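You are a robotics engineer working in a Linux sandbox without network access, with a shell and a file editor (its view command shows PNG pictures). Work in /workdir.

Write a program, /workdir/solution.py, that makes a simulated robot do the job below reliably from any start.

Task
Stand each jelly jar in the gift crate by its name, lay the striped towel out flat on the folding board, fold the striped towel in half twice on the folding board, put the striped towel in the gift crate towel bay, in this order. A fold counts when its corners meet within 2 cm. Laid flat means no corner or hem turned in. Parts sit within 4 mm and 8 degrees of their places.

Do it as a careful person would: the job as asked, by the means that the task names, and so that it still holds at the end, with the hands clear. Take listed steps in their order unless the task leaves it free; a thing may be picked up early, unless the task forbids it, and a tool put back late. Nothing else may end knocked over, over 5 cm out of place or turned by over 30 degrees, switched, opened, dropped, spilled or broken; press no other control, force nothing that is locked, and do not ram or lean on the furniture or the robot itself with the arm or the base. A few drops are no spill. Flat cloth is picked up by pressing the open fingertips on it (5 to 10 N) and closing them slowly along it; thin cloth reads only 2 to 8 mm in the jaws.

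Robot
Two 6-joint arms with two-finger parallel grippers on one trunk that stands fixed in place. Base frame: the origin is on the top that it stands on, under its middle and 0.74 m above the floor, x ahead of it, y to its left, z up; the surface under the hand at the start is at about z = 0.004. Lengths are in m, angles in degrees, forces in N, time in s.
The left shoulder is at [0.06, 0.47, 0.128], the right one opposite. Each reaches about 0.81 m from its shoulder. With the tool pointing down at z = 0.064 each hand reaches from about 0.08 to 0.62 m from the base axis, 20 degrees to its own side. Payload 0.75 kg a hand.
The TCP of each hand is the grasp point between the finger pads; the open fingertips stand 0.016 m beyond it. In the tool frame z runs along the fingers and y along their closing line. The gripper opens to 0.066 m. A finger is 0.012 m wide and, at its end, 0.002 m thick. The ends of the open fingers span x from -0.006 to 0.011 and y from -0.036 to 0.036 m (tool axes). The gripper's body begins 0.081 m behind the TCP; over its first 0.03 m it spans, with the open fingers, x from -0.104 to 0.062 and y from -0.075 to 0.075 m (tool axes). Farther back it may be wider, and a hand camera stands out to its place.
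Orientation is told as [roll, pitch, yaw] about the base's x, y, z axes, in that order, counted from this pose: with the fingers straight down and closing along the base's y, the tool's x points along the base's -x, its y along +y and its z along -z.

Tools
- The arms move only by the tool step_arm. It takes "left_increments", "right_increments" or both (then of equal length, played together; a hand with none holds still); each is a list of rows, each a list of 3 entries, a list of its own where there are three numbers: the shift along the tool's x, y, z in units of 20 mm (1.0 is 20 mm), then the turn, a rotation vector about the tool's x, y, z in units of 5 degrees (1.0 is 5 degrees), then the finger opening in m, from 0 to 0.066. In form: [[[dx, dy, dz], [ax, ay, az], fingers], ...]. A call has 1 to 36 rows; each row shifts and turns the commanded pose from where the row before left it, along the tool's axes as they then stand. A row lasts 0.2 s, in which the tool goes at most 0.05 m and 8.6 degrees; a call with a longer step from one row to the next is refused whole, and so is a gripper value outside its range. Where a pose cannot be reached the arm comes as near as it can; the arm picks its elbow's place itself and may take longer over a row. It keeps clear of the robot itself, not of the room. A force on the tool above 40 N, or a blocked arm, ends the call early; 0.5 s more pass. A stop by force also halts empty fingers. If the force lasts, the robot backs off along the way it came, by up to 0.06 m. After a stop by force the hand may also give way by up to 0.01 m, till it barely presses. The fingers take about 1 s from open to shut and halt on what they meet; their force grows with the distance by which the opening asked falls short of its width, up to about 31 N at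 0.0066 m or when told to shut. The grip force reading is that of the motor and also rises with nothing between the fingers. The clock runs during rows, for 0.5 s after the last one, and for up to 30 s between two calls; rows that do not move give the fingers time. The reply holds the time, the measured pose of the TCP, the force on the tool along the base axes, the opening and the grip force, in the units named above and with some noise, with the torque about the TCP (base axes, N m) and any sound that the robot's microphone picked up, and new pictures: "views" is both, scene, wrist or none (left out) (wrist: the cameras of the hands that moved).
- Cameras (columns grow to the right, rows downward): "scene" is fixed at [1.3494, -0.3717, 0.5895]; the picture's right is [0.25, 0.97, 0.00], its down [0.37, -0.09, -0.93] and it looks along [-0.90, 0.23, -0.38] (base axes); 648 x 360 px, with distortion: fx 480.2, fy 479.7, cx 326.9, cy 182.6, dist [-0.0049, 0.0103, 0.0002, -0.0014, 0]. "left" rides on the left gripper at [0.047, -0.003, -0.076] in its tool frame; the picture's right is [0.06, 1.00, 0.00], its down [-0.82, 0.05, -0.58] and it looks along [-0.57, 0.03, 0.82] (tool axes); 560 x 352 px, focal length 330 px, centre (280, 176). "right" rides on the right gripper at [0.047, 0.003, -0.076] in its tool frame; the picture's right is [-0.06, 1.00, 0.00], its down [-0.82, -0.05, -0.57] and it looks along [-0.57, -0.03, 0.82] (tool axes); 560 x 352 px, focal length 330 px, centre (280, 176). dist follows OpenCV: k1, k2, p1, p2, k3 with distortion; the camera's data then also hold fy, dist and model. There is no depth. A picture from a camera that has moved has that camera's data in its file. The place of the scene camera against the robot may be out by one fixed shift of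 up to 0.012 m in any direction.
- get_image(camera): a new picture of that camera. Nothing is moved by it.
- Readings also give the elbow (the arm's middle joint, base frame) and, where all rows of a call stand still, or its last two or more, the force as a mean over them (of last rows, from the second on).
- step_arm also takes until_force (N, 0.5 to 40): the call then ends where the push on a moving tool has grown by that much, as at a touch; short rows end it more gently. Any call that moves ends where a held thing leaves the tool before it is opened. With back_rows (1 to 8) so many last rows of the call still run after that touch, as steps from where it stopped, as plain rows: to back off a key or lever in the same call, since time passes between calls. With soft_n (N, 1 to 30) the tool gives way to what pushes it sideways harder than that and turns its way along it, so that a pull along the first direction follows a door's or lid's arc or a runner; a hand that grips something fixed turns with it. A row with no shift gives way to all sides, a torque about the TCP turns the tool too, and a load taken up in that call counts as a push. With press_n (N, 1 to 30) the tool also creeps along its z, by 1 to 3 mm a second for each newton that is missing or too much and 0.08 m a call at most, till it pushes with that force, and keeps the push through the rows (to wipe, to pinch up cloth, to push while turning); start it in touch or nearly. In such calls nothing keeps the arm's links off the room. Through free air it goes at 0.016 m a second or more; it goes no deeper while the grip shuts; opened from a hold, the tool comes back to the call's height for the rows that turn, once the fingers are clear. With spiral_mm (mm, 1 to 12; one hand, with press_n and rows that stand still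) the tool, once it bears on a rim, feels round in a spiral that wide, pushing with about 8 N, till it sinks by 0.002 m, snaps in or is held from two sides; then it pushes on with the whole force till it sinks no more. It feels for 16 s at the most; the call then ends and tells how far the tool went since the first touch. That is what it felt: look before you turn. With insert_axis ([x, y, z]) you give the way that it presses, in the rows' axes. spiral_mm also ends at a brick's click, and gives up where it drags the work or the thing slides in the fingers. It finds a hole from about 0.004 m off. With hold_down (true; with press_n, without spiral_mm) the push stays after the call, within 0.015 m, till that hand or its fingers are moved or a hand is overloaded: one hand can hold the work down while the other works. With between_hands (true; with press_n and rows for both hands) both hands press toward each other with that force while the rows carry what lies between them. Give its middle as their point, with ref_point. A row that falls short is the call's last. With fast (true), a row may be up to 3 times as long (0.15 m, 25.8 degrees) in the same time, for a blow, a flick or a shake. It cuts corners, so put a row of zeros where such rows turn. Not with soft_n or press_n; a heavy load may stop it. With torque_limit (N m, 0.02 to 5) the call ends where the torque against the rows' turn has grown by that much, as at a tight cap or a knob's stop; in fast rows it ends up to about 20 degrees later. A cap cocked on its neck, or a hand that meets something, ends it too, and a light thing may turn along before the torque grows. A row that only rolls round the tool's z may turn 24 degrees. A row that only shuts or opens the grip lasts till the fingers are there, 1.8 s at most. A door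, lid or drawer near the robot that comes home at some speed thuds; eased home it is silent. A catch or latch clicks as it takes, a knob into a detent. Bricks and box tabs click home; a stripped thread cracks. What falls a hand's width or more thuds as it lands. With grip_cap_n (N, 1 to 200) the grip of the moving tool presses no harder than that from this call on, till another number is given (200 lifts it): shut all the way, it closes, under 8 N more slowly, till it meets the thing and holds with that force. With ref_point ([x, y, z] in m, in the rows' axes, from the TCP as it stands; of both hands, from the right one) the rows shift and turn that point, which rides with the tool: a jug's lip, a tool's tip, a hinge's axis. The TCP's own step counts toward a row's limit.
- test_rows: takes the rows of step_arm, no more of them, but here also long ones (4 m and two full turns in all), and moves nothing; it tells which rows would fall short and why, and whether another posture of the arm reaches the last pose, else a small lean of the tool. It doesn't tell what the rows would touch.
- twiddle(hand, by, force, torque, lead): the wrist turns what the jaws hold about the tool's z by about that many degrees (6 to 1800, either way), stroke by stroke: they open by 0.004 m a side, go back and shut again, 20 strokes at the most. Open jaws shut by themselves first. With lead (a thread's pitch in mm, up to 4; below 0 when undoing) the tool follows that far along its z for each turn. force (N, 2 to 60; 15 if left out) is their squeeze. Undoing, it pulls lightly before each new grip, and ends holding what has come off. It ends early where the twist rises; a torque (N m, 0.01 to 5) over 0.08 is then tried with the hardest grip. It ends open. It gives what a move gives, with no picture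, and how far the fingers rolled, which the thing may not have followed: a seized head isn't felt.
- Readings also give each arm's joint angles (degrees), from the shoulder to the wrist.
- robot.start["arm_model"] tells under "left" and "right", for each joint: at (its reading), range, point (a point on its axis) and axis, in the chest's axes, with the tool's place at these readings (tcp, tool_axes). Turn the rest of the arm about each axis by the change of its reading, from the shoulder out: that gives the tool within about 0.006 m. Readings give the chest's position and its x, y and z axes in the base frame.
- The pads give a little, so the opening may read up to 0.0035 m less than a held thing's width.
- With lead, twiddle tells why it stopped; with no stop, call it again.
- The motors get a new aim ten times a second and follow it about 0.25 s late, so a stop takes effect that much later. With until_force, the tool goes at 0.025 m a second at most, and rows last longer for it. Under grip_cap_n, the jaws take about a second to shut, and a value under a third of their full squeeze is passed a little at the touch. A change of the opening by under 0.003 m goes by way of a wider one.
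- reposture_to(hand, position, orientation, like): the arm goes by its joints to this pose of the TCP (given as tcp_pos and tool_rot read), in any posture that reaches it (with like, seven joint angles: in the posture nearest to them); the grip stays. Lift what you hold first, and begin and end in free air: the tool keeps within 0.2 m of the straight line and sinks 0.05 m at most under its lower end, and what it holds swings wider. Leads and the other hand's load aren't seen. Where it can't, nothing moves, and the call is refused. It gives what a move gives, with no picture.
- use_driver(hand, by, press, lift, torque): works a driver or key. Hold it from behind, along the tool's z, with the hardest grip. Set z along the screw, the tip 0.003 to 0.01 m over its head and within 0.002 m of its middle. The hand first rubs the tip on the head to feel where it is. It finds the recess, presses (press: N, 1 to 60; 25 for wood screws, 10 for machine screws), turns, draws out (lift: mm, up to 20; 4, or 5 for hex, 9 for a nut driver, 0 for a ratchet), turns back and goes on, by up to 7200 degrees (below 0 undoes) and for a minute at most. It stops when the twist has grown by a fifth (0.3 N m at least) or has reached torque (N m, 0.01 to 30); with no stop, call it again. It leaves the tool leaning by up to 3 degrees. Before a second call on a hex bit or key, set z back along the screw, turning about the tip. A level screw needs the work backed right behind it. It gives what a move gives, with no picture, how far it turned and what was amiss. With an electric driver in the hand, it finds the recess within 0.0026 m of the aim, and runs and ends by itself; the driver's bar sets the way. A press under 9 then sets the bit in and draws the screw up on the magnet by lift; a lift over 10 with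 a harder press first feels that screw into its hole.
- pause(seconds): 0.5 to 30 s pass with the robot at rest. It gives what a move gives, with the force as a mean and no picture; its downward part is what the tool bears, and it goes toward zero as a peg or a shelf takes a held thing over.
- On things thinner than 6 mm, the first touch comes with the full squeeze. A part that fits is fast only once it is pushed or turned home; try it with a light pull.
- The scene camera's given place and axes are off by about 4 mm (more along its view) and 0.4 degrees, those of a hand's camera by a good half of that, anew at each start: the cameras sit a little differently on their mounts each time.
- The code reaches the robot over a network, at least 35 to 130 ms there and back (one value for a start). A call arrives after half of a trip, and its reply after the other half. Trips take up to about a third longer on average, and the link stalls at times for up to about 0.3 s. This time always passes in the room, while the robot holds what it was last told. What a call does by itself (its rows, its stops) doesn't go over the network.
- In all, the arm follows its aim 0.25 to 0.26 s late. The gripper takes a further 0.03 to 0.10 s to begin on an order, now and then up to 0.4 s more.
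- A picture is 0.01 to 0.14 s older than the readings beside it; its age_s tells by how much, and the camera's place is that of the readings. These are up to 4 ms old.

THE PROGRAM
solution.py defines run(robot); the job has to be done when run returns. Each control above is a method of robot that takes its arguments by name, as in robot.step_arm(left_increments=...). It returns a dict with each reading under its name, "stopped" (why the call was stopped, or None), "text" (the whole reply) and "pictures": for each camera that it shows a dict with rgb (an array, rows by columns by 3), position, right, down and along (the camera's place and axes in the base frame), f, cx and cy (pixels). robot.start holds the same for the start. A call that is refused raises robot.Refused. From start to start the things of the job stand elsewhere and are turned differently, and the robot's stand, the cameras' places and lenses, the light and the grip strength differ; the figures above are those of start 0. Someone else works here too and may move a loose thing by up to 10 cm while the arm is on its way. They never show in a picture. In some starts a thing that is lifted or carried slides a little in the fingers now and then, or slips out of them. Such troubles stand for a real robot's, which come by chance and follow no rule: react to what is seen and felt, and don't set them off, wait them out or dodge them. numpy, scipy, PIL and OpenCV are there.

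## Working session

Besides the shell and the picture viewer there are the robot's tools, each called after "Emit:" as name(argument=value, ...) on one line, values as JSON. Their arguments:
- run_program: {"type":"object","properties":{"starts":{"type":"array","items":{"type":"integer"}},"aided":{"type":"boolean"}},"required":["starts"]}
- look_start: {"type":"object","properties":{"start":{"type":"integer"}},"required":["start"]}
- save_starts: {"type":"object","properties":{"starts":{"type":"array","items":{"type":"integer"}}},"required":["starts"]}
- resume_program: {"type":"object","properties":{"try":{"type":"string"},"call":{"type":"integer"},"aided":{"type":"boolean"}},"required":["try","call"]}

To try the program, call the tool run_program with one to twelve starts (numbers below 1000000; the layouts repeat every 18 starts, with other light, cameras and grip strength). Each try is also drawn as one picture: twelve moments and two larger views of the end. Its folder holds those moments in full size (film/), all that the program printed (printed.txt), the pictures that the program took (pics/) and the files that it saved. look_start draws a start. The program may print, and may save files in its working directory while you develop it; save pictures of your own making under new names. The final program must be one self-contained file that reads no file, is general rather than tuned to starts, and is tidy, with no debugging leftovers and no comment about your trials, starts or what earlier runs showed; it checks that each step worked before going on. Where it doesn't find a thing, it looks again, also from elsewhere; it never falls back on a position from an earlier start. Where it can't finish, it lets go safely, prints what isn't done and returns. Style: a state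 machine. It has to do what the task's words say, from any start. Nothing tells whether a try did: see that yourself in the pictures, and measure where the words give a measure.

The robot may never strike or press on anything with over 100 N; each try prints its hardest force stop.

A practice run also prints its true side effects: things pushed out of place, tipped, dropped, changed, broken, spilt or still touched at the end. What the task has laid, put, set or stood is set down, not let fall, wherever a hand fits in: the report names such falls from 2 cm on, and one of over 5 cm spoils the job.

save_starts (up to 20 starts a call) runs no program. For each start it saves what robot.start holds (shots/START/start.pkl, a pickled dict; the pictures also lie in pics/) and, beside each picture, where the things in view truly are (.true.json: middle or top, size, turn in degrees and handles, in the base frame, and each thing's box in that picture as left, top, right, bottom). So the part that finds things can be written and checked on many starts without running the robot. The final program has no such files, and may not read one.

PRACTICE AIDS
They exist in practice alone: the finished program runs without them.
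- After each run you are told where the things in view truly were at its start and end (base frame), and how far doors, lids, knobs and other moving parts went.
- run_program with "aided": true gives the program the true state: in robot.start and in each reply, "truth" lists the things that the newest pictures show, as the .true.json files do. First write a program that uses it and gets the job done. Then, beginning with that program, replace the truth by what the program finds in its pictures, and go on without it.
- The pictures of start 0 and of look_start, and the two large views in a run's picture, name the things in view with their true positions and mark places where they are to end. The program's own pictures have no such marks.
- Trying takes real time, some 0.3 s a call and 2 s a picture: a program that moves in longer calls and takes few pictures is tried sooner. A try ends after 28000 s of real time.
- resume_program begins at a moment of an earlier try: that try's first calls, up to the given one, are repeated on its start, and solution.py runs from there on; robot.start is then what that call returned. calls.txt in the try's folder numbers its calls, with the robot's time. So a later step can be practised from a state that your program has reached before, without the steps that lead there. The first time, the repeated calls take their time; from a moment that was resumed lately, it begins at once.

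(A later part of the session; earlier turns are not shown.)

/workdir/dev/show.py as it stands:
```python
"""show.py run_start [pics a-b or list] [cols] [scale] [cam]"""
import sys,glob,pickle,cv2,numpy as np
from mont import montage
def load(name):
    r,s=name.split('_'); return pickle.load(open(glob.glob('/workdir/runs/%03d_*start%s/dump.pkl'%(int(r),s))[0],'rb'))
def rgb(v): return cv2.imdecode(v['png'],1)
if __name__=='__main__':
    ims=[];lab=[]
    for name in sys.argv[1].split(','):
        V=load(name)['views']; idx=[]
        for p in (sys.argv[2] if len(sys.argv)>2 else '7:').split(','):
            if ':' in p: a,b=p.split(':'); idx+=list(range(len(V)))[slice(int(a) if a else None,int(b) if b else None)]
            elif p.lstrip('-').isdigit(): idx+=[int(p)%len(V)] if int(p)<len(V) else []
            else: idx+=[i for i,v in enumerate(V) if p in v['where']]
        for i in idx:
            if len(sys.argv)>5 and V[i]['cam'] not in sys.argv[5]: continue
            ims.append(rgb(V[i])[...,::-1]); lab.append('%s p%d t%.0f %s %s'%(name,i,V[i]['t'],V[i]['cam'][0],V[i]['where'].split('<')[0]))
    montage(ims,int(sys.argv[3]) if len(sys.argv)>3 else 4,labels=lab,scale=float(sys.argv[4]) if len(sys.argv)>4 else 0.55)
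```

```bash
cd /workdir/dev; cat parts/20_arm.py; cat parts/50_cloth.py
```

```text
# ---------------------------------------------------------------- arms

Goal = namedtuple("Goal", "at axes opening", defaults=(None, None, None))    # None: stays as it is


class Arm:
    """Kinematics, calibration and state of one arm."""

    UPPER_ARM = np.array([0.06, 0.0, 0.30])
    FOREARM = 0.30
    HAND = 0.1997 + FINGERTIP
    WRIST_TO_TOOL = turn(1, 90)
    CAMERA_AT = np.array([0.047, 0.0, -0.076 - FINGERTIP])
    CAMERA_PITCH = 35.0

    def __init__(self, name, start):
        model = start["arm_model"][name]
        self.name = name
        self.side = 1.0 if name == "left" else -1.0
        self.senses = np.array([-self.side, 1, 1, -self.side, 1, -self.side])
        self.shoulder = np.add(start["chest position"], model["point"][1])
        self.limits = np.delete(model["range"], 2, axis=0)
        self.errors = np.zeros(12)      # joint offsets, then the camera's turn and shift on its mount
        self.opening = OPEN
        self.take_readings(start)
        self.aim = self.reading         # the commanded pose, in the readings' terms
        self.goal = self.pose           # where the last move was to end, in true terms

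    def take_readings(self, reply):
        axes = Rotation.from_euler("xyz", reply[self.name + "_tool_rot"], degrees=True).as_matrix() @ FINGERS_DOWN
        self.reading = Pose(np.array(reply[self.name + "_tcp_pos"]) + FINGERTIP * axes[:, 2], axes)
        self.joints = np.delete(reply[self.name + "_joint angles"], 2)
        self.width = reply[self.name + "_grip_width"]
        self.force = np.array(reply[self.name + "_ft_force"])
        self.twist = reply[self.name + "_torque"] @ axes[:, 0]      # that one fingertip bearing more gives

    def forward(self, joints):
        q = joints * self.senses
        upper = turn(2, q[0]) @ turn(1, q[1])
        lower = upper @ turn(1, q[2] - 90)
        hand = lower @ turn(0, q[3]) @ turn(1, q[4]) @ turn(0, q[5])
        at = self.shoulder + upper @ self.UPPER_ARM + self.FOREARM * lower[:, 0] + self.HAND * hand[:, 0]
        return Pose(at, hand @ self.WRIST_TO_TOOL)

    def inverse(self, pose):
        """Joint angles for a pose, with the arm stretched toward it where it is out of reach."""
        wrist = pose.at - self.HAND * pose.axes[:, 2] - self.shoulder
        span, upper = length(wrist), length(self.UPPER_ARM)
        rise = np.degrees(np.arcsin(wrist[2] / span))
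        at_shoulder, at_wrist = (np.degrees(np.arccos(np.clip((a * a + span * span - b * b) / (2 * a * span), -1, 1)))
                                 for a, b in ((upper, self.FOREARM), (self.FOREARM, upper)))
        shoulder = heading(self.UPPER_ARM[::2]) - rise - at_shoulder
        slope = at_wrist - rise
        hand = (turn(2, heading(wrist)) @ turn(1, slope)).T @ pose.axes @ self.WRIST_TO_TOOL.T
        wrist_joints = np.degrees([np.arctan2(hand[1, 0], -hand[2, 0]), np.arccos(np.clip(hand[0, 0], -1, 1)),
                                   np.arctan2(hand[0, 1], hand[0, 2])])
        return np.array([heading(wrist), shoulder, slope + 90 - shoulder, *wrist_joints]) * self.senses

    def offset_by(self, pose, joints, offsets):
        """The pose, carried along with the hand as the joints turn by the offsets."""
        before, after = self.forward(joints), self.forward(joints + offsets)
        change = after.axes @ before.axes.T
        return Pose(after.at + change @ (pose.at - before.at), change @ pose.axes)

    @property
    def pose(self):
        return self.offset_by(self.reading, self.joints, self.errors[:6])

    def as_read(self, pose):
        return self.offset_by(pose, self.inverse(pose), -self.errors[:6])

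    def camera(self, told, joints, errors):
        """True pose of the hand camera from the one that came with its picture."""
        at, axes = self.offset_by(told, joints, errors[:6])
        return Pose(at + axes @ errors[9:], axes @ spin(errors[6:9]))

    def reaches(self, pose):
        """Whether the arm gets there with room to spare, short of a stretched elbow or a straight wrist."""
        joints = self.inverse(pose) - self.errors[:6]
        inside = (joints > self.limits[:, 0] + 4) & (joints < self.limits[:, 1] - 4)
        return inside.all() and joints[2] > 32 and joints[4] > 15 and abs(joints[3]) < 100

    def upright(self, at, yaw, pitch=0.0):
        """The pose at this place, yaw and pitch that leans no farther away from the shoulder than it has to."""
        for away in np.arange(0, 81, 2.0):
            lean = pitch * toward(yaw) + away * toward(self.bearing(at))
            pose = Pose(np.array(at, float), tool_axes(yaw, length(lean), heading(lean)))
            if self.reaches(pose):
                return pose
        raise Trouble(f"the {self.name} hand does not reach {np.round(at, 2)}")

    def level(self, at, yaw, most):
        """The most upright pose at this place and yaw that has both fingertips equally high, or None."""
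        for lean in sorted(np.arange(-most, most + 1, 2.0), key=abs):
            pose = Pose(np.array(at, float), tool_axes(yaw, lean))
            if self.reaches(pose):
                return pose
        return None

    def roll(self, at, yaw):
        """About how far the wrist is turned from its middle at this place and yaw."""
        return wrap(yaw - self.bearing(at))

    def bearing(self, point):
        return heading(np.asarray(point)[:2] - self.shoulder[:2])

    def viewpoint(self, target, yaw, lean, distance):
        """The pose in which the camera looks at the target from that distance."""
        sight = tool_axes(yaw, lean + self.CAMERA_PITCH)[:, 2]
        axes = tool_axes(yaw, lean)
        return Pose(target - distance * sight - axes @ self.CAMERA_AT, axes)

    def by_least_turn(self, yaws):
        now = self.roll(self.goal.at, yaw_and_lean(self.goal.axes)[0])
        return sorted(yaws, key=lambda yaw: abs(self.roll(self.goal.at, yaw) - now))

    def vantage(self, target, distance, yaws, least_lean=-35):
        """A viewpoint in reach that looks as steeply down as it can, from one of these yaws."""
        for reach in distance * np.array([1.0, 0.9, 0.8, 0.7, 0.6]):
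            for lean in range(least_lean, least_lean + 35 if reach > 0.75 * distance else 40, 5):
                for yaw in yaws:
                    pose = self.viewpoint(target, yaw, lean, reach)
                    if self.reaches(pose) and self.is_clear(pose):
                        return pose
        raise Trouble(f"the {self.name} camera finds no view of {np.round(target, 2)}")

    def is_clear(self, pose):
        """Whether the hand keeps away from the table, its own shoulder and the pole in the middle."""
        hand = pose.at - np.outer([0.0, 0.1, 0.2], pose.axes[:, 2])
        return (pose.at[2] > 0.1 and length(hand[:, :2] - self.shoulder[:2]).min() > 0.13
                and length(hand[:, :2]).min() > 0.15)

    def between(self, start, end, share):
        """A pose on the straight way between two others, which does not turn the wrist through its stop."""
        (yaw, lean), (end_yaw, end_lean) = yaw_and_lean(start.axes), yaw_and_lean(end.axes)
        yaw += share * (self.roll(end.at, end_yaw) - self.roll(start.at, yaw)
                        + wrap(self.bearing(end.at) - self.bearing(start.at)))
        lean = lean + share * (end_lean - lean)
        return Pose(start.at + share * (end.at - start.at), tool_axes(yaw, length(lean), heading(lean)))

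    def rows_to(self, goal, count):
        """`count` rows of step_arm along the straight way to the goal."""
        start, opening = self.goal, self.opening
        left_over = self.as_read(start)
        lag = self.aim.at - left_over.at, spin_between(left_over.axes, self.aim.axes)
        rows = []
        for share in np.arange(1, count + 1) / count:
            at, axes = self.as_read(self.between(start, goal, share))
            aim = Pose(at + (1 - share) * lag[0], axes @ spin((1 - share) * lag[1]))
            shift = aim.at - self.aim.at - FINGERTIP * (aim.axes[:, 2] - self.aim.axes[:, 2])
            self.opening = opening + share * (goal.opening - opening)
            rows.append([(shift @ self.aim.axes / 0.02).tolist(), (spin_between(self.aim.axes, aim.axes) / 5).tolist(),
                         float(np.clip(self.opening, SHUT, OPEN))])
            self.aim = aim
        self.goal = Pose(goal.at, goal.axes)
        return rows

    def complete(self, goal):
        goal = Goal(*goal)
        return Goal(self.goal.at if goal.at is None else np.array(goal.at, float),
                    self.goal.axes if goal.axes is None else goal.axes,
                    self.opening if goal.opening is None else goal.opening)

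    def rows_needed(self, goal, speed):
        """Rows that keep a move within the speed and within what a row may do."""
        poses = [self.aim] + [self.as_read(self.between(self.goal, goal, share)) for share in np.arange(7) / 6]
        angles, ways = np.array([(length(spin_between(a.axes, b.axes)), length(a.at - b.at))
                                 for a, b in zip(poses, poses[1:])]).T
        angle = angles[0] + 6 * angles[1:].max()
        way = ways[0] + 6 * ways[1:].max() + FINGERTIP * np.radians(angle)
        return int(np.ceil(max(way / min(0.2 * speed, 0.045), angle / 7.8, 1e-3)))


class Rig:
    """Both arms and the cameras, in true terms."""

    MOST_ROWS = 36

    def __init__(self, robot):
        self.robot = robot
        self.left, self.right = Arm("left", robot.start), Arm("right", robot.start)
        self.arms = (self.left, self.right)
        self.scene_errors = np.zeros(6)     # the scene camera's turn and shift

    def other(self, arm):
        return self.right if arm is self.left else self.left

    def move(self, paths, speed=0.2, least_rows=1, rest=0, **options):
        """Take each arm through its goals, in step with the other. Returns why it was stopped, or None."""
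        rows = {arm: [] for arm in paths}
        for leg in zip(*paths.values()):
            goals = {arm: arm.complete(goal) for arm, goal in zip(paths, leg)}
            count = max(least_rows, *(arm.rows_needed(goal, speed) for arm, goal in goals.items()))
            for arm, goal in goals.items():
                rows[arm] += arm.rows_to(goal, count)
        for arm in paths:
            rows[arm] += [[[0, 0, 0], [0, 0, 0], rows[arm][-1][2]]] * rest
        for first in range(0, max(map(len, rows.values())), self.MOST_ROWS):
            call = {arm.name + "_increments": rows[arm][first:first + self.MOST_ROWS] for arm in paths}
            reply = self.robot.step_arm(**call, views="none", **options)
            for arm in self.arms:
                arm.take_readings(reply)
            if reply["stopped"] or "press_n" in options:
                for arm in paths:
                    arm.aim, arm.goal = arm.reading, arm.pose
            if reply["stopped"]:
                return reply["stopped"]
        return None

    def go(self, arm, *goals, **options):
        return self.move({arm: goals}, **options)

    def travel(self, arm, pose, opening=None):
        """Take a free hand to a pose, in an arc round its shoulder, and let it come to rest."""
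        at, axes = arm.between(arm.goal, pose, 0.5)
        first, half, last = (length(point[:2] - arm.shoulder[:2]) for point in (arm.goal.at, at, pose.at))
        outward = max(min(first, last, 0.25) - half, 0) * toward(arm.bearing(at))
        self.go(arm, Goal(at + at_height(outward, 0), axes), Goal(*pose, opening), speed=0.25, rest=1)

    def park(self, arm):
        self.travel(arm, Pose(np.array([0.3, arm.side * 0.4, 0.25]), tool_axes(-arm.side * 30)), OPEN)

    def make_way(self, arm):
        """Park the other arm, unless it is over on its own side already."""
        other = self.other(arm)
        if other.side * other.goal.at[1] < 0.3:
            self.park(other)

    def settle(self, arms, within=0.0015, tries=3):
        """Make up for sag and friction until the readings agree with the last goals."""
        for _ in range(tries):
            off = [arm for arm in arms if length(arm.pose.at - arm.goal.at) > within
                   or length(spin_between(arm.pose.axes, arm.goal.axes)) > 600 * within]
            if not off:
                return
            for arm in off:
                arm.aim = arm.reading
            self.move({arm: [Goal()] for arm in off})

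    def close_in(self, paths, speed=0.08):
        """Go through goals that all lead one way, making up on each leg for the lag that the last one showed."""
        for leg in zip(*paths.values()):
            self.move({arm: [goal] for arm, goal in zip(paths, leg)}, speed)
            for arm in paths:
                arm.aim = arm.reading

    def look(self, arm=None):
        """A new picture from an arm's camera, or from the scene camera."""
        name = arm.name if arm else "scene"
        view = View(self.robot.get_image(camera=name)["pictures"][name])
        view.arm, view.told = arm, Pose(view.at, view.axes)
        view.joints, view.opening = (arm.joints, arm.opening) if arm else (None, None)
        view.at, view.axes = self.camera(view, arm.errors if arm else self.scene_errors)
        return view

    @staticmethod
    def camera(view, errors):
        if view.arm:
            return view.arm.camera(view.told, view.joints, errors)
        return Pose(view.told.at + errors[3:], view.told.axes @ spin(errors[:3]))
# ---------------------------------------------------------------- handling cloth

TOWEL = np.array([0.254, 0.354])        # across and along the stripes
CLOTH_TOP = BOARD_TOP + 0.002

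# A pinch: its place, the way its ridge runs into the cloth, the shift of the hand while it closes, the
# opening that it starts from, and places that the hand has to reach afterwards without leaning farther.
Grip = namedtuple("Grip", "at inward shift opening route", defaults=(np.zeros(2), 0.052, ()))


def tip_grip(tip):
    """A pinch across a tip of any shape."""
    return Grip(tip.at + (0.038 if tip.flaw < 35 else 0.028) * tip.inward, tip.inward)


def corner_grip(tip, along, margin=0.013):
    """A pinch that gathers the start of the corner's edge `along`, and leaves the rest of it where it lies."""
    across = unit(tip.inward - (tip.inward @ along) * along)
    return Grip(tip.at + 0.034 * along + margin * across, across, 0.024 * along)


class Cloth:
    """Looking at the towel, pinching it, carrying it and letting it go."""

    PINCH_FORCE, DRAG_FORCE = 7, 4
    MOST_LEAN = 22
    GATHERED = 0.06         # of an edge, by a corner grip

    def __init__(self, rig, board):
        self.rig, self.board = rig, board
        self.facing = {}        # hand -> its yaw less the heading from its pinch into the cloth
        self.shifts = {}        # hand -> its shift while it closed, in tool axes

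    def view(self, target, arm, distance, yaws, least_lean=-35):
        pose = arm.vantage(at_height(target, CLOTH_TOP), distance, arm.by_least_turn(yaws), least_lean)
        self.rig.travel(arm, pose, OPEN)
        return self.rig.look(arm)

    def overview(self, target, arm=None, distance=0.47, yaws=(90, -90), least_lean=-35, z=CLOTH_TOP):
        """The towel's outline from high above a point."""
        return Outline([self.view(target, arm or self.rig.right, distance, yaws, least_lean)], target, z=z)

    def find(self, likely):
        """The towel's whole outline, looked for where it is likely to lie and then all over its side of the table."""
        right = self.rig.right
        self.rig.make_way(right)
        for target in (likely, *self.board.place([[0, 0], [0.05, -0.3], [-0.05, 0.15], [0.05, -0.45], [-0.12, -0.2]])):
            views = []
            for _ in range(3):
                beside = self.board.local(target)[1] < -0.17
                views.append(self.view(target, right, *((0.36, (0, 45, -45, 90)) if beside else (0.47, (90, -90)))))
                outline = Outline(views, target)
                if outline.area < 0.004:
                    break
                points, true_edge = outline.border()
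                if true_edge.all():
                    return outline
                middle = (points.min(axis=0) + points.max(axis=0)) / 2
                target = middle + 0.05 * unit(points[~true_edge][np.sum(~true_edge) // 2] - middle)
            else:
                return outline
        raise Trouble("the towel is nowhere to be seen")

    def pinch_pose(self, arm, grip):
        """The pose for a pinch whose ridge runs into the cloth, or as nearly so as the arm reaches."""
        at = at_height(grip.at, BOARD_TOP)
        for askew in (0, 10, -10, 20, -20, 30, -30):
            yaw = min(heading(grip.inward) + askew + np.array([0, 180]), key=lambda yaw: abs(arm.roll(at, yaw)))
            most = self.MOST_LEAN if abs(askew) > 10 or len(grip.route) else 14
            poses = [arm.level(point, yaw, most) for point in (at, at + at_height(grip.shift, 0), *grip.route)]
            if all(poses):
                return Pose(at, min(poses, key=lambda pose: -pose.axes[2, 2]).axes)
        return None

    def close_look(self, arm, tip, grip):
        """The same tip as the hand's camera sees it from close above. None if it is no longer there."""
        pose = self.pinch_pose(arm, grip)
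        if pose is None:
            return None
        yaw, _ = yaw_and_lean(pose.axes)
        at = at_height((tip.at + grip.at) / 2 - 0.035 * toward(yaw), CLOTH_TOP) - 0.11 * pose.axes[:, 2]
        self.rig.travel(arm, arm.level(at, yaw, 40) or arm.upright(at, yaw), OPEN)
        outline = Outline([self.rig.look(arm)], tip.at, 0.1)
        same = [other for other in outline.tips() if length(other.at - tip.at) < 0.025 and other.inward @ tip.inward > 0.5]
        if same:
            return min(same, key=lambda other: length(other.at - tip.at))
        still_there = outline.area and length(outline.border()[0] - tip.at).min() < 0.015
        return tip if still_there else None

    def press(self, arms, force):
        """Press the open fingertips down, and tilt each hand little by little until both of them bear."""
        self.rig.move({arm: [Goal()] for arm in arms}, least_rows=5, press_n=force)
        ways = {}
        for _ in range(7):
            bearing = [arm for arm in arms if arm in ways or arm.force[2] > 6]
            for arm in bearing:
                way = np.sign(arm.twist) if abs(arm.twist) > 0.12 else 0
                ways[arm] = way if ways.get(arm, way) == way else 0
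            if len(bearing) == len(arms) and not any(ways.values()):
                return
            self.rig.move({arm: [Goal(None, arm.goal.axes @ turn(0, 0.7 * ways.get(arm, 0)))] for arm in arms},
                          rest=2, press_n=force)

    def come_down(self, poses, opening, heights=(0.028, 0.016, 0.007)):
        """Bring free hands from above to the last of these heights over their poses."""
        self.rig.move({arm: [Goal(*arm.upright(at_height(at, 0.07), yaw_and_lean(axes)[0]), opening)]
                       for arm, (at, axes) in poses.items()})
        self.rig.close_in({arm: [Goal(at + height * UP, axes) for height in heights] for arm, (at, axes) in poses.items()}, 0.15)

    def lift_off(self, arms):
        self.rig.move({arm: [arm.upright(arm.goal.at + 0.06 * UP, yaw_and_lean(arm.goal.axes)[0])] for arm in arms},
                      speed=0.12)

    def drag(self, spots, targets):
        """Slide the cloth over the board with the shut fingertips pressed lightly on it."""
        poses = {}
        for arm, spot in spots.items():
            ends = [arm.level(at_height(end, BOARD_TOP), arm.bearing(spot), 50) for end in (spot, targets[arm])]
            if not all(ends):
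                return False
            poses[arm] = Pose(ends[0].at, min(ends, key=lambda pose: -pose.axes[2, 2]).axes)
        self.come_down(poses, 0.008)
        self.rig.move({arm: [Goal()] for arm in spots}, least_rows=4, press_n=self.DRAG_FORCE)
        self.rig.move({arm: [Goal(at_height(targets[arm], arm.goal.at[2]))] for arm in spots}, speed=0.05,
                      press_n=self.DRAG_FORCE)
        dbg('DRAGGED', *(arm.pose.at - at_height(targets[arm], 0) for arm in spots))  # DBG
        self.lift_off(spots)
        return True

    def pinch(self, grips, force=PINCH_FORCE):
        """Press the open fingertips on the cloth and close them along it. Tells whether all hands hold."""
        rig, arms = self.rig, list(grips)
        poses = {arm: self.pinch_pose(arm, grip) for arm, grip in grips.items()}
        if not all(poses.values()):
            return False
        self.come_down(poses, grips[arms[0]].opening)
        self.press(arms, force)
        dbg('PRESSED', *map(st, arms), *((arm.pose.at - poses[arm].at)[:2] for arm in arms))  # DBG
        closing = {arm: [Goal(arm.goal.at + at_height(grips[arm].shift, 0), None, SHUT)] for arm in arms}
        if rig.move(closing, least_rows=8, rest=2, press_n=force):
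            rig.move({arm: [Goal(opening=SHUT)] for arm in arms}, rest=3)
        for arm in arms:
            self.facing[arm] = yaw_and_lean(poses[arm].axes)[0] - heading(grips[arm].inward)
            self.shifts[arm] = at_height(grips[arm].shift, 0) @ poses[arm].axes
        rig.move({arm: [Goal(arm.pose.at + 0.025 * UP, poses[arm].axes)] for arm in arms}, speed=0.08)
        return all(map(self.holds, arms))

    @staticmethod
    def holds(arm):
        return arm.opening == SHUT and arm.width > 0.0006

    def held(self, arm, at, inward):
        """The pose in which a hand's pinch is at this place with its cloth leading off toward `inward`."""
        roll = np.clip(arm.roll(at, inward + self.facing[arm]), -160, 160)
        return (at[2] < 0.03 and arm.level(at, arm.bearing(at) + roll, 35)) or arm.upright(at, arm.bearing(at) + roll)

    def carry(self, ways, speed=0.2):
        """Take each hand's pinch along its (x, y, z, inward) points. Tells whether all hands still hold."""
        self.rig.move({arm: [self.held(arm, point[:3], point[3]) for point in way] for arm, way in ways.items()}, speed)
        return all(map(self.holds, ways))

    def release(self, arms):
        """Open and lift off, undoing the pinches so that the outer fingers draw the gathered cloth out."""
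        shifts = {arm: at_height(arm.goal.axes @ self.shifts.pop(arm, np.zeros(3)), 0) for arm in arms}
        self.rig.move({arm: [Goal(arm.goal.at - shifts[arm], None, 0.05)] for arm in arms}, least_rows=5, rest=2)
        self.lift_off(arms)

    def put_down(self, arms):
        """Lower whatever the hands still hold onto the board and let go."""
        arms = [arm for arm in arms if arm.opening == SHUT]
        for arm in arms:
            if self.holds(arm):
                at = at_height(arm.goal.at, 0.02)
                at[0] = np.clip(at[0], *(self.board.centre[0] + np.array([-0.1, 0.08])))
                self.rig.go(arm, arm.upright(at, yaw_and_lean(arm.goal.axes)[0]), speed=0.15)
        if arms:
            self.release(arms)

    def take(self, wanted):
        """Look closely at each hand's (tip, way to grip it) and pinch it. Returns the tips, or None."""
        tips = {arm: self.close_look(arm, tip, grip(tip)) for arm, (tip, grip) in wanted.items()}
        if not all(tips.values()):
            return None
        if self.pinch({arm: wanted[arm][1](tip) for arm, tip in tips.items()}):
            return tips
        self.put_down(list(tips))
        return None
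```

```bash
cd /workdir/dev; cat x9.py; cat common.py; cat build.py; cat dg.sh; cat e10.py; cat queue.txt; python show.py 63_11 '8:20' 4 0.8
```

```text
exec(open('/workdir/dev/lab.py').read())
STOP=['take_out','jars']
def stop(job,state):
    print('%s@%d'%(state,job.rig.robot.t),end=' ')
    return state in STOP or state=='spread' and job.box is not None
Job.stop=stop
NAME='22_11'; FIRST='spread'
def survey(job):
    cmd=pop(); dbg('CMD',cmd); exec(cmd,globals())
    rig=job.rig; job.board=restore(rig,NAME); job.jar_work,job.cloth=Jars(rig,job.board),Cloth(rig,job.board)
    job.spreader,job.folder=Spreader(job.cloth),Folder(job.cloth); job.likely=job.board.centre+(FIRST!='spread')*np.array([-0.05,0]) # LIKELY
    job.jar_work.crate=Frame(job.board.place([0.035,0.385]),job.board.yaw)
    return FIRST
Job.survey=survey
_free=Job.free_hands
run=harness(run)
import os
START=int(os.getcwd().split('start')[-1].split('_')[0]) if 'start' in os.getcwd() else -1
def survey(rig):
    scene=rig.look(); board=find_board(scene); views=[scene]
    L,R=rig.left,rig.right
    rig.park(L,R)
    for arm,plan in((L,[(-105,0,.35,.1),(-75,15,.35,0),(-60,0,.42,.1)]),(R,[(-15,-25,.35,0),(90,15,.35,-.05),(150,-35,.35,-.05)])):
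        for yaw,lean,dist,dy in plan:
            rig.travel(arm,arm.viewpoint(at_height(board.place([0,dy]),BOARD_TOP),yaw,lean,dist)); views.append(rig.look(arm))
        if arm is L: rig.park(arm)
        arm.fingers=finger_mask(views[-3:])
    board,n=calibrate(rig,views,board)
    dbg('board',board,n)
    return board
def true_corners(rig):
    return np.array(rig.robot.truth['striped towel']['own_corners'])
def restore(rig,name):
    import glob,re
    r,s=name.split('_'); d=glob.glob('/workdir/runs/%03d_*start%s'%(int(r),s))[0]
    if os.path.exists(d+'/state.pkl'): st=_pickle.load(open(d+'/state.pkl','rb'))
    else:
        D=_pickle.load(open(d+'/dump.pkl','rb')); V=D['views']
        class W: pass
        def w(v): x=W(); x.rgb=cv2.imdecode(v['png'],1); return x
        m=re.search(r'board Frame\(centre=array\(\[(.*),(.*)\]\), yaw=np.float64\((.*?)\)',open(d+'/dbg.txt').read())
        st=dict(errors=V[-1]['errors'],fingers={n:finger_mask([w(v) for v in V if v['cam']==n][:3]) for n in('left','right')},board=([float(m[1]),float(m[2])],float(m[3])))
    for a in rig.arms:
        a.errors=st['errors'][a.name]; a.fingers=st['fingers'][a.name]; a.goal=a.pose; a.opening=SHUT if a.width<0.02 else a.width
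    _pickle.dump(st,open('state.pkl','wb'))
    return Frame(np.array(st['board'][0]),st['board'][1])
def pairs(rig):
    t=rig.robot.truth.get('striped towel')
    if not t: return ''
    C=true_corners(rig); d=lambda a,b:'%d-%d %s'%(a,b,((C[a]-C[b])*1e3).round().astype(int).tolist())
    return ' '.join(d(a,b) for a,b in((0,1),(3,2),(0,3),(1,2)))+' spread %.0f open %.2f top %.0f c0 %s'%(1e3*max(length(a-b) for a in C for b in C),t['lies_open'],1e3*t['top_z'],C[0].tolist())
def st(a): p=a.pose; return 'tilt %.2f z %.1f Fz %.1f Tx %.2f xy %s w %.1f'%(np.degrees(np.arcsin(p.axes[2,1])),p.at[2]*1e3,a.force[2],a.twist,p.at[:2].round(4),a.width*1e3)
def TRUE(rig,f):
    t=rig.robot.truth.get(f+' jelly jar'); return t and (t['centre'],t['tilt'],t['foot_top_z'])
def mm(a): return (np.asarray(a)*1e3).round().astype(int).tolist()
def note(F,tag,cam=0):
    rig=F.rig
    if cam!=0 and (cam or SCENES): rig.look(cam)
    t=rig.robot.truth.get('striped towel'); C=true_corners(rig) if t else []
    dbg('NOTE',tag,'t%.0f'%rig.robot.t,[mm(a.pose.at) for a in rig.arms],[a.width for a in rig.arms],'C',str(mm(C)).replace(' ',''),t and t['top_z'])
SCENES=True
def tip(a,end,tag):
    p=a.pose; o=p.at-a.width/2*p.axes[:,1]*np.sign(p.axes[2,1])
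    dbg('NOTE tip',tag,'in %.1f side %.1f z %.1f'%(1e3*(o[:2]-end.at)@end.way,1e3*(o[:2]-end.at)@end.side,1e3*o[2]),'at',mm(o),a.force,a.width)
"""build.py [exp]: concatenates parts into solution.py; with an experiment file it adds the debug wrapper."""
import glob,sys,os
D=os.path.dirname(os.path.abspath(__file__))
def core(): return "\n\n".join(open(f).read() for f in sorted(glob.glob(D+'/parts/*.py')))
if __name__=='__main__':
    s=core(); open(D+'/core.py','w').write(s)
    if len(sys.argv)>1 and sys.argv[1]!='final':
        s+="\n\n"+open(D+'/debug.py').read()+"\n\n"+open(D+'/'+sys.argv[1]).read()
    if sys.argv[1:]==['final']: s=''.join(l for l in s.splitlines(True) if '# DBG' not in l)
    if len(sys.argv)>1:
        compile(s,'solution.py','exec'); open(D+'/../solution.py','w').write(s); print(len(s.splitlines()),'lines')
grep -h "^NOTE\|^RESULT\|^HEM\|^STATE\|^OVERHANG\|^SCOOP\|^lean\|^CMD\|Error\|Trouble" ../runs/$(printf %03d $1)_*start${2:-*}/dbg.txt | sed 's/array//g; s/, /,/g' | cut -c1-${3:-230}
exec(open('/workdir/dev/common.py').read())
LIMIT=640
def stop(job,state):
    t=job.rig.robot.t
    if state=='jars' and not hasattr(job,'k'):
        k=job.k=START//18+START%18; F=job.folder
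        F.SENSE,F.LEAN=((1,0),(-1,30))[k%2]; F.INSET=(0.028,0.052)[k//2%2]; F.PRESS=(None,4)[k%3==0]
        dbg('VARIANT',F.SENSE,F.INSET,F.PRESS)
    if state!=getattr(job,'last',None): print('%s@%d'%(state,t),end=' '); job.last=state
    return state in('spread','take_out') and t>LIMIT
Job.stop=stop
run=harness(run)
```

View /workdir/tmp/m.png

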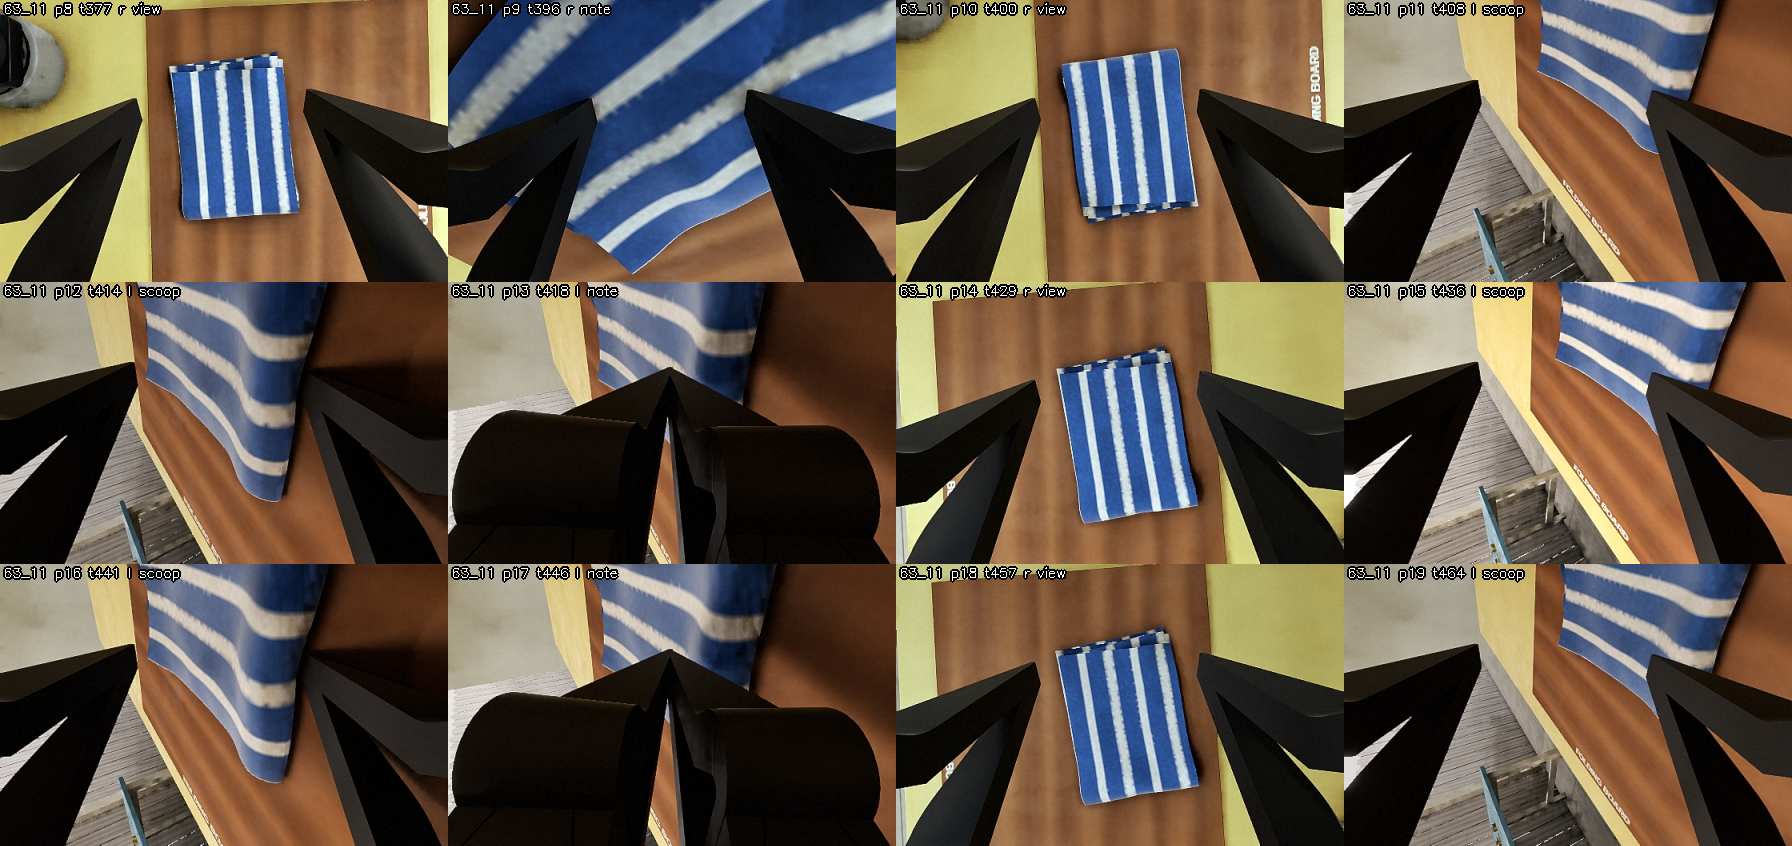

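```bash
cd /workdir/dev; ./dg.sh 63 11 200 | sed -n 1,48p; cat lab.py; cat debug.py
```

```text
STATE survey 309.6
CMD FIRST='check_strip'
STATE check_strip 309.6
RESULT (0.116,0.344) 0-1 [-6,9,2] 3-2 [0,9,-5] 0-3 [-18,350,-3] 1-2 [-12,350,-10] spread 360 open 0.52 top 17 c0 [0.306,0.045,0.009] ('| size',[126,355],'gaps',[4,4,2,3],'dent',4,np.True_,Frame(centre
STATE fold_across 311.1
OVERHANG -32
STATE check_strip 323.4
RESULT (0.116,0.344) 0-1 [-5,9,2] 3-2 [1,9,-7] 0-3 [-24,352,3] 1-2 [-18,352,-6] spread 362 open 0.52 top 17 c0 [0.305,0.006,0.009] ('| size',[126,356],'gaps',[3,4,8,2],'dent',4,np.True_,Frame(centre=(
STATE fold_across 328.2
OVERHANG 9
STATE check_strip 339.1
RESULT (0.116,0.344) 0-1 [-5,10,2] 3-2 [1,10,-7] 0-3 [-24,351,3] 1-2 [-18,351,-6] spread 362 open 0.52 top 17 c0 [0.305,0.003,0.009] ('| size',[126,357],'gaps',[3,4,3,1],'dent',4,np.True_,Frame(centre
STATE fold_across 343.9
OVERHANG 13
SCOOP SEES 0
NOTE tip touch in -12.3 side 0.5 z 2.8 at [257,-376,3] [ 1.8 -3.   4.7] 0.0656
NOTE tip slid in 2.3 side -4.6 z 1.3 at [262,-362,1] [ 1.4 -5.7  1.7] 0.0649
NOTE tip rim in 4.5 side -4.5 z 1.1 at [262,-359,1] [ 0.5 -5.1  7.5] 0.0653
NOTE tip shut in 16.2 side -5.7 z 24.6 at [262,-348,25] [-5.7  2.6  3.8] 0.0024
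NOTE SCOOPED t359 [[296,401,243],[262,-347,26]] [0.066,0.0024] C [[305,3,9],[310,-7,7],[331,-351,23],[329,-346,9]] 0.031
NOTE TOP t362 [[296,401,243],[254,-193,141]] [0.066,0.0024] C [[305,3,9],[310,-7,7],[318,-175,146],[319,-182,135]] 0.15
NOTE TURNED t369 [[296,401,243],[241,-28,18]] [0.066,0.0024] C [[301,4,10],[307,-5,7],[299,-2,15],[304,-15,12]] 0.026
lean 30 End(at=([ 0.2573,-0.3642]),way=([-0.045, 0.999],dtype=float32),yaw=np.float32(2.5773697)) End(at=([ 0.2419,-0.0097]),way=([ 0.036 ,-0.9994],dtype=float32),yaw=np.float32(2.0633621))
STATE turn_round 373.5
RESULT (0.116,0.15) 0-1 [-5,9,1] 3-2 [5,-13,1] 0-3 [-4,19,-2] 1-2 [6,-3,-2] spread 20 open 0.26 top 22 c0 [0.302,0.005,0.008] ('| size',[130,177],'gaps',[1,3,8,5],'dent',7,np.True_,Frame(centre=([ 0.2
NOTE SPUN t396 [[296,401,244],[248,-173,6]] [0.066,0.0598] C [[206,-272,8],[200,-263,7],[207,-266,9],[201,-252,11]] 0.023
STATE stow 397.1
RESULT (0.116,0.15) 0-1 [6,-9,1] 3-2 [-7,14,2] 0-3 [6,-20,-2] 1-2 [-7,3,-1] spread 21 open 0.26 top 22 c0 [0.202,-0.273,0.008] ('| size',[131,178],'gaps',[9,7,4,3],'dent',6,np.True_,Frame(centre=([ 0.
SCOOP SEES -3
NOTE tip touch in -12.3 side 0.5 z 4.7 at [240,-79,5] [0.1 0.5 7.6] 0.0656
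NOTE tip slid in 2.2 side 3.0 z 4.8 at [244,-93,5] [-2.6 15.9  8. ] 0.066
NOTE tip shut in 18.1 side 0.9 z 32.1 at [243,-109,32] [  3.9 -11.6  -4.9] 0.0
NOTE SCOOPED t418 [[243,-109,32],[294,-403,245]] [0.0,0.0639] C [[203,-275,8],[197,-266,7],[203,-268,9],[197,-255,10]] 0.022
STATE stow 423.4
RESULT (0.116,0.15) 0-1 [6,-9,1] 3-2 [-6,13,1] 0-3 [6,-20,-2] 1-2 [-6,2,-2] spread 21 open 0.26 top 22 c0 [0.203,-0.275,0.008] ('| size',[130,177],'gaps',[8,6,3,3],'dent',6,np.True_,Frame(centre=([ 0.
SCOOP SEES -3
NOTE tip touch in -11.7 side 0.2 z 4.7 at [239,-81,5] [0.5 1.6 8.3] 0.0656
NOTE tip slid in 2.5 side 3.3 z 4.7 at [243,-95,5] [-3.4 13.8  5.7] 0.066
NOTE tip shut in 19.7 side -1.1 z 34.0 at [240,-113,34] [  3.7 -10.8  -5.5] 0.0
NOTE SCOOPED t446 [[240,-113,34],[295,-403,246]] [0.0,0.0639] C [[204,-276,8],[198,-268,7],[204,-270,9],[197,-257,10]] 0.023
STATE stow 451.2
RESULT (0.116,0.15) 0-1 [6,-8,1] 3-2 [-7,13,1] 0-3 [7,-19,-2] 1-2 [-6,2,-2] spread 20 open 0.26 top 23 c0 [0.204,-0.276,0.008] ('| size',[130,177],'gaps',[8,6,3,3],'dent',6,np.True_,Frame(centre=([ 0.
SCOOP SEES -2
NOTE tip touch in -12.4 side -1.5 z 4.7 at [234,-81,5] [-2.1  2.5  7.7] 0.0656
NOTE tip slid in 2.6 side 4.5 z 4.6 at [242,-96,5] [-3.4 13.3  6. ] 0.066
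NOTE tip shut in 18.7 side 3.9 z 32.1 at [243,-112,32] [  4.2 -11.7  -5.1] 0.0
NOTE SCOOPED t473 [[243,-112,32],[295,-404,246]] [0.0,0.0639] C [[204,-276,8],[198,-268,7],[204,-270,9],[197,-257,10]] 0.023
STATE stow 479.0
exec(open('/workdir/dev/common.py').read())
def pop():
    q=open('/workdir/dev/queue.txt').read().split('\n'); open('/workdir/dev/queue.txt','w').write('\n'.join(q[1:])); return q[0]
def mm(a): return (np.asarray(a)*1e3).round().astype(int).tolist()
class Lab:
    def __init__(s,robot,name):
        s.rig=Rig(robot); s.board=restore(s.rig,name); s.L,s.R=s.rig.arms; s.cloth=Cloth(s.rig,s.board); s.F=Folder(s.cloth); s.C=None; s.eye=None
    def see(s,tag,cam=0):
        s.rig.look(s.eye if cam==0 else cam); C=true_corners(s.rig); t=s.rig.robot.truth['striped towel']
        line='%s t%.0f %s | top %.0f open %.2f spread %.0f w %s'%(tag,s.rig.robot.t,' '.join(str(mm(c)).replace(' ','') for c in C),1e3*t['top_z'],t['lies_open'],1e3*max(length(a-b) for a in C for b in C),[round(a.width*1e3,1) for a in s.rig.arms if a.width<0.02])
        dbg('SEE',line); print(line); s.C=C; return C
def lab(name):
    def run(robot):
        cmd=pop(); print(cmd); dbg(cmd); s=Lab(robot,name if isinstance(name,str) else name()); t=_time.time()
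        eval(cmd,globals(),dict(s=s)); print('real %.0f'%(_time.time()-t), _time.strftime('%H:%M:%S'))
    return harness(run)
def strip(s):
    C=s.C; a,b=(C[0]+C[1])[:2]/2,(C[2]+C[3])[:2]/2
    if a[1]<b[1]: a,b=b,a
    u=unit(a-b); n=toward(heading(u)-90); n=n*np.sign(n@(np.array(s.rig.robot.truth['striped towel']['centre'][:2])-(a+b)/2))
    return a,b,u,n
def wedge(tip,way,lean,opening,hand):
    "pose whose lower fingertip is at tip, pointing toward way"
    up=at_height(np.cos(np.radians(lean))*toward(way),np.sin(np.radians(lean)))
    return Goal(tip+opening/2*up,tool_axes(way+90*hand,lean,way),opening)
def outer(a,way):
    p=a.pose; y=p.axes[:,1]*np.sign(p.axes[:2,1]@toward(way)); return p.at-a.width/2*y
def plough(s,edges,lean,push,more,opening=0.066,force=2,end_lean=None):
    "edges: arm -> (point on the hem, way, hand)"
    rig=s.rig; base={a:BOARD_TOP for a in edges}; end_lean=lean if end_lean is None else end_lean
    W=lambda a,d,z=0,l=lean,o=opening:wedge(at_height(edges[a][0]+d*toward(edges[a][1]),base[a]+z),edges[a][1],l,o,edges[a][2])
    rig.move({a:[W(a,-0.012,0.06)] for a in edges})
    rig.close_in({a:[W(a,-0.012,z) for z in(0.025,0.012,0.004)] for a in edges},0.15)
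    rig.move({a:[Goal()] for a in edges},least_rows=4,press_n=force)
    info=lambda tag:[dbg(tag,'d %.1f z %.1f'%(1e3*(outer(a,edges[a][1])[:2]-edges[a][0])@toward(edges[a][1]),1e3*outer(a,edges[a][1])[2]),a.force,a.width) for a in edges]
    info('TOUCH')
    for a in edges: base[a]=outer(a,edges[a][1])[2]
    stop=rig.move({a:[W(a,push)] for a in edges},speed=0.03,press_n=force); info('PUSHED')
    for a in edges: base[a]=outer(a,edges[a][1])[2]; s.see(' pushed '+str(stop)[:20],a)
    rig.move({a:[W(a,push+more,0,end_lean,0.0)] for a in edges},least_rows=8,rest=2,press_n=force); info('SHUT')
    return base
def trials(s,L):
    rig,R=s.rig,s.R; s.see('start')
    for k in L:
        a,b,u,n=strip(s); way=heading(u); out=min(s.C[2][:2]@u,s.C[3][:2]@u)-b@u
        hem=b+0.045*n+0.7*out*u; print(k)
        plough(s,{R:(hem,way,-1)},*k); at=R.pose.at; axes=R.goal.axes
        rig.go(R,Goal(at+0.07*UP+at_height(0.02*u,0)),speed=0.1); s.see(' lifted',R)
        rig.go(R,Goal(at+0.008*UP),speed=0.1)
        g=wedge(at+0.006*UP-at_height(0.045*u,0),way,k[0],0.05,-1); rig.go(R,g,least_rows=6); rig.go(R,Goal(g.at+0.05*UP-at_height(0.02*u,0)),speed=0.1); s.see(' released',R)
import pickle as _pickle, time as _time, traceback as _tb, sys as _sys
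np.set_printoptions(precision=4,suppress=True,linewidth=200)
_F=open('dbg.txt','w')
def dbg(*a):
    _F.write(' '.join(str(x) for x in a)+'\n'); _F.flush()
class Spy:
    def __init__(s,robot):
        s._r=robot; s.start=robot.start; s.Refused=robot.Refused; s.n=0; s.t=0; s.truth={}; s.log=[]; s.views=[]; s._take(robot.start)
    def _take(s,r):
        for t in r.get('truth',[]) or []: s.truth[t['name']]=t
        s.t=r.get('time',s.t)
    def __getattr__(s,name):
        f=getattr(s._r,name)
        def g(**kw):
            r=f(**kw); s.n+=1; s._take(r); s.last=r
            fr=_sys._getframe(1); names=[]
            while fr and len(names)<3:
                if fr.f_code.co_name not in('move','go','look','<dictcomp>','<genexpr>','_look'): names.append(fr.f_code.co_name)
                fr=fr.f_back
            s.where='<'.join(names)
            if name=='get_image':
                t=s.truth.get('striped towel',{}) if r.get('truth') else {}
                dbg('#%d t%.0f PIC%d'%(s.n,s.t,len(s.views)),kw['camera'],s.where,t.get('own_corners',''),t.get('lies_open',''),t.get('top_z',''))
            else:
                hs=[h for h in('left','right') if h+'_increments' in kw or kw.get('hand')==h]
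                dbg('#%d t%.0f'%(s.n,s.t),s.where,{k:v for k,v in kw.items() if 'incr' not in k and k!='views'} or '',*['%s%d %s %s F%s w%s'%(h[0].upper(),len(kw.get(h+'_increments',[])),r[h+'_tcp_pos'],r[h+'_tool_rot'],r[h+'_ft_force'],r[h+'_grip_width']) for h in hs],r['stopped'] or '',*[l for l in r['text'].split('\n') if not l.startswith(('time','left_','right_','chest','left joints','right joints')) and l!=r['stopped']])
            s.log.append({k:v for k,v in r.items() if k not in('pictures','text')})
            return r
        return g
_look0=Rig.look
def _look(self,arm=None,*a,**k):
    v=_look0(self,arm,*a,**k); r=self.robot
    r.views.append(dict(n=r.n,t=r.t,where=r.where,cam=arm.name if arm else 'scene',png=cv2.imencode('.png',v.rgb)[1],view={k:(tuple(x) if k=='told' else x) for k,x in v.__dict__.items() if k not in('rgb','arm') and not k.startswith('_')},
        truth={t['name']:t for t in r.last.get('truth',[]) or []},poses={x.name:(*x.pose,x.width) for x in self.arms},errors={x.name:x.errors for x in self.arms}))
    return v
Rig.look=_look
def harness(fn):
    def run(robot):
        s=Spy(robot); t0=_time.time()
        try: fn(s)
        except Exception as e:
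            dbg(_tb.format_exc()); print('EXC',repr(e))
        finally:
            dbg('real time',round(_time.time()-t0))
            _pickle.dump(dict(views=s.views,log=s.log,start={k:v for k,v in robot.start.items() if k!='pictures'}),open('dump.pkl','wb'))
    return run
def draw(o,name,pts=(),tips=True):
    im=np.uint8(o.rgb[...,::-1]).copy()
    cs,_=cv2.findContours(np.uint8(o.mask),cv2.RETR_EXTERNAL,cv2.CHAIN_APPROX_NONE); cv2.drawContours(im,cs,-1,(0,255,0),1)
    px=lambda p:tuple(int(round(x)) for x in o.grid.index(p)[::-1])
    for t in (o.tips() if tips else []):
        cv2.line(im,px(t.at),px(t.at+0.025*t.inward),(0,0,255),2); cv2.line(im,px(t.at),px(t.at+0.03*t.long_edge),(0,255,255),2); cv2.putText(im,'%d'%t.flaw,px(t.at-0.02*t.inward),0,0.6,(255,0,255),2)
    for p in pts: cv2.circle(im,px(np.asarray(p)),5,(0,255,255),2)
    cv2.imwrite('o_%s.png'%name,im)
```

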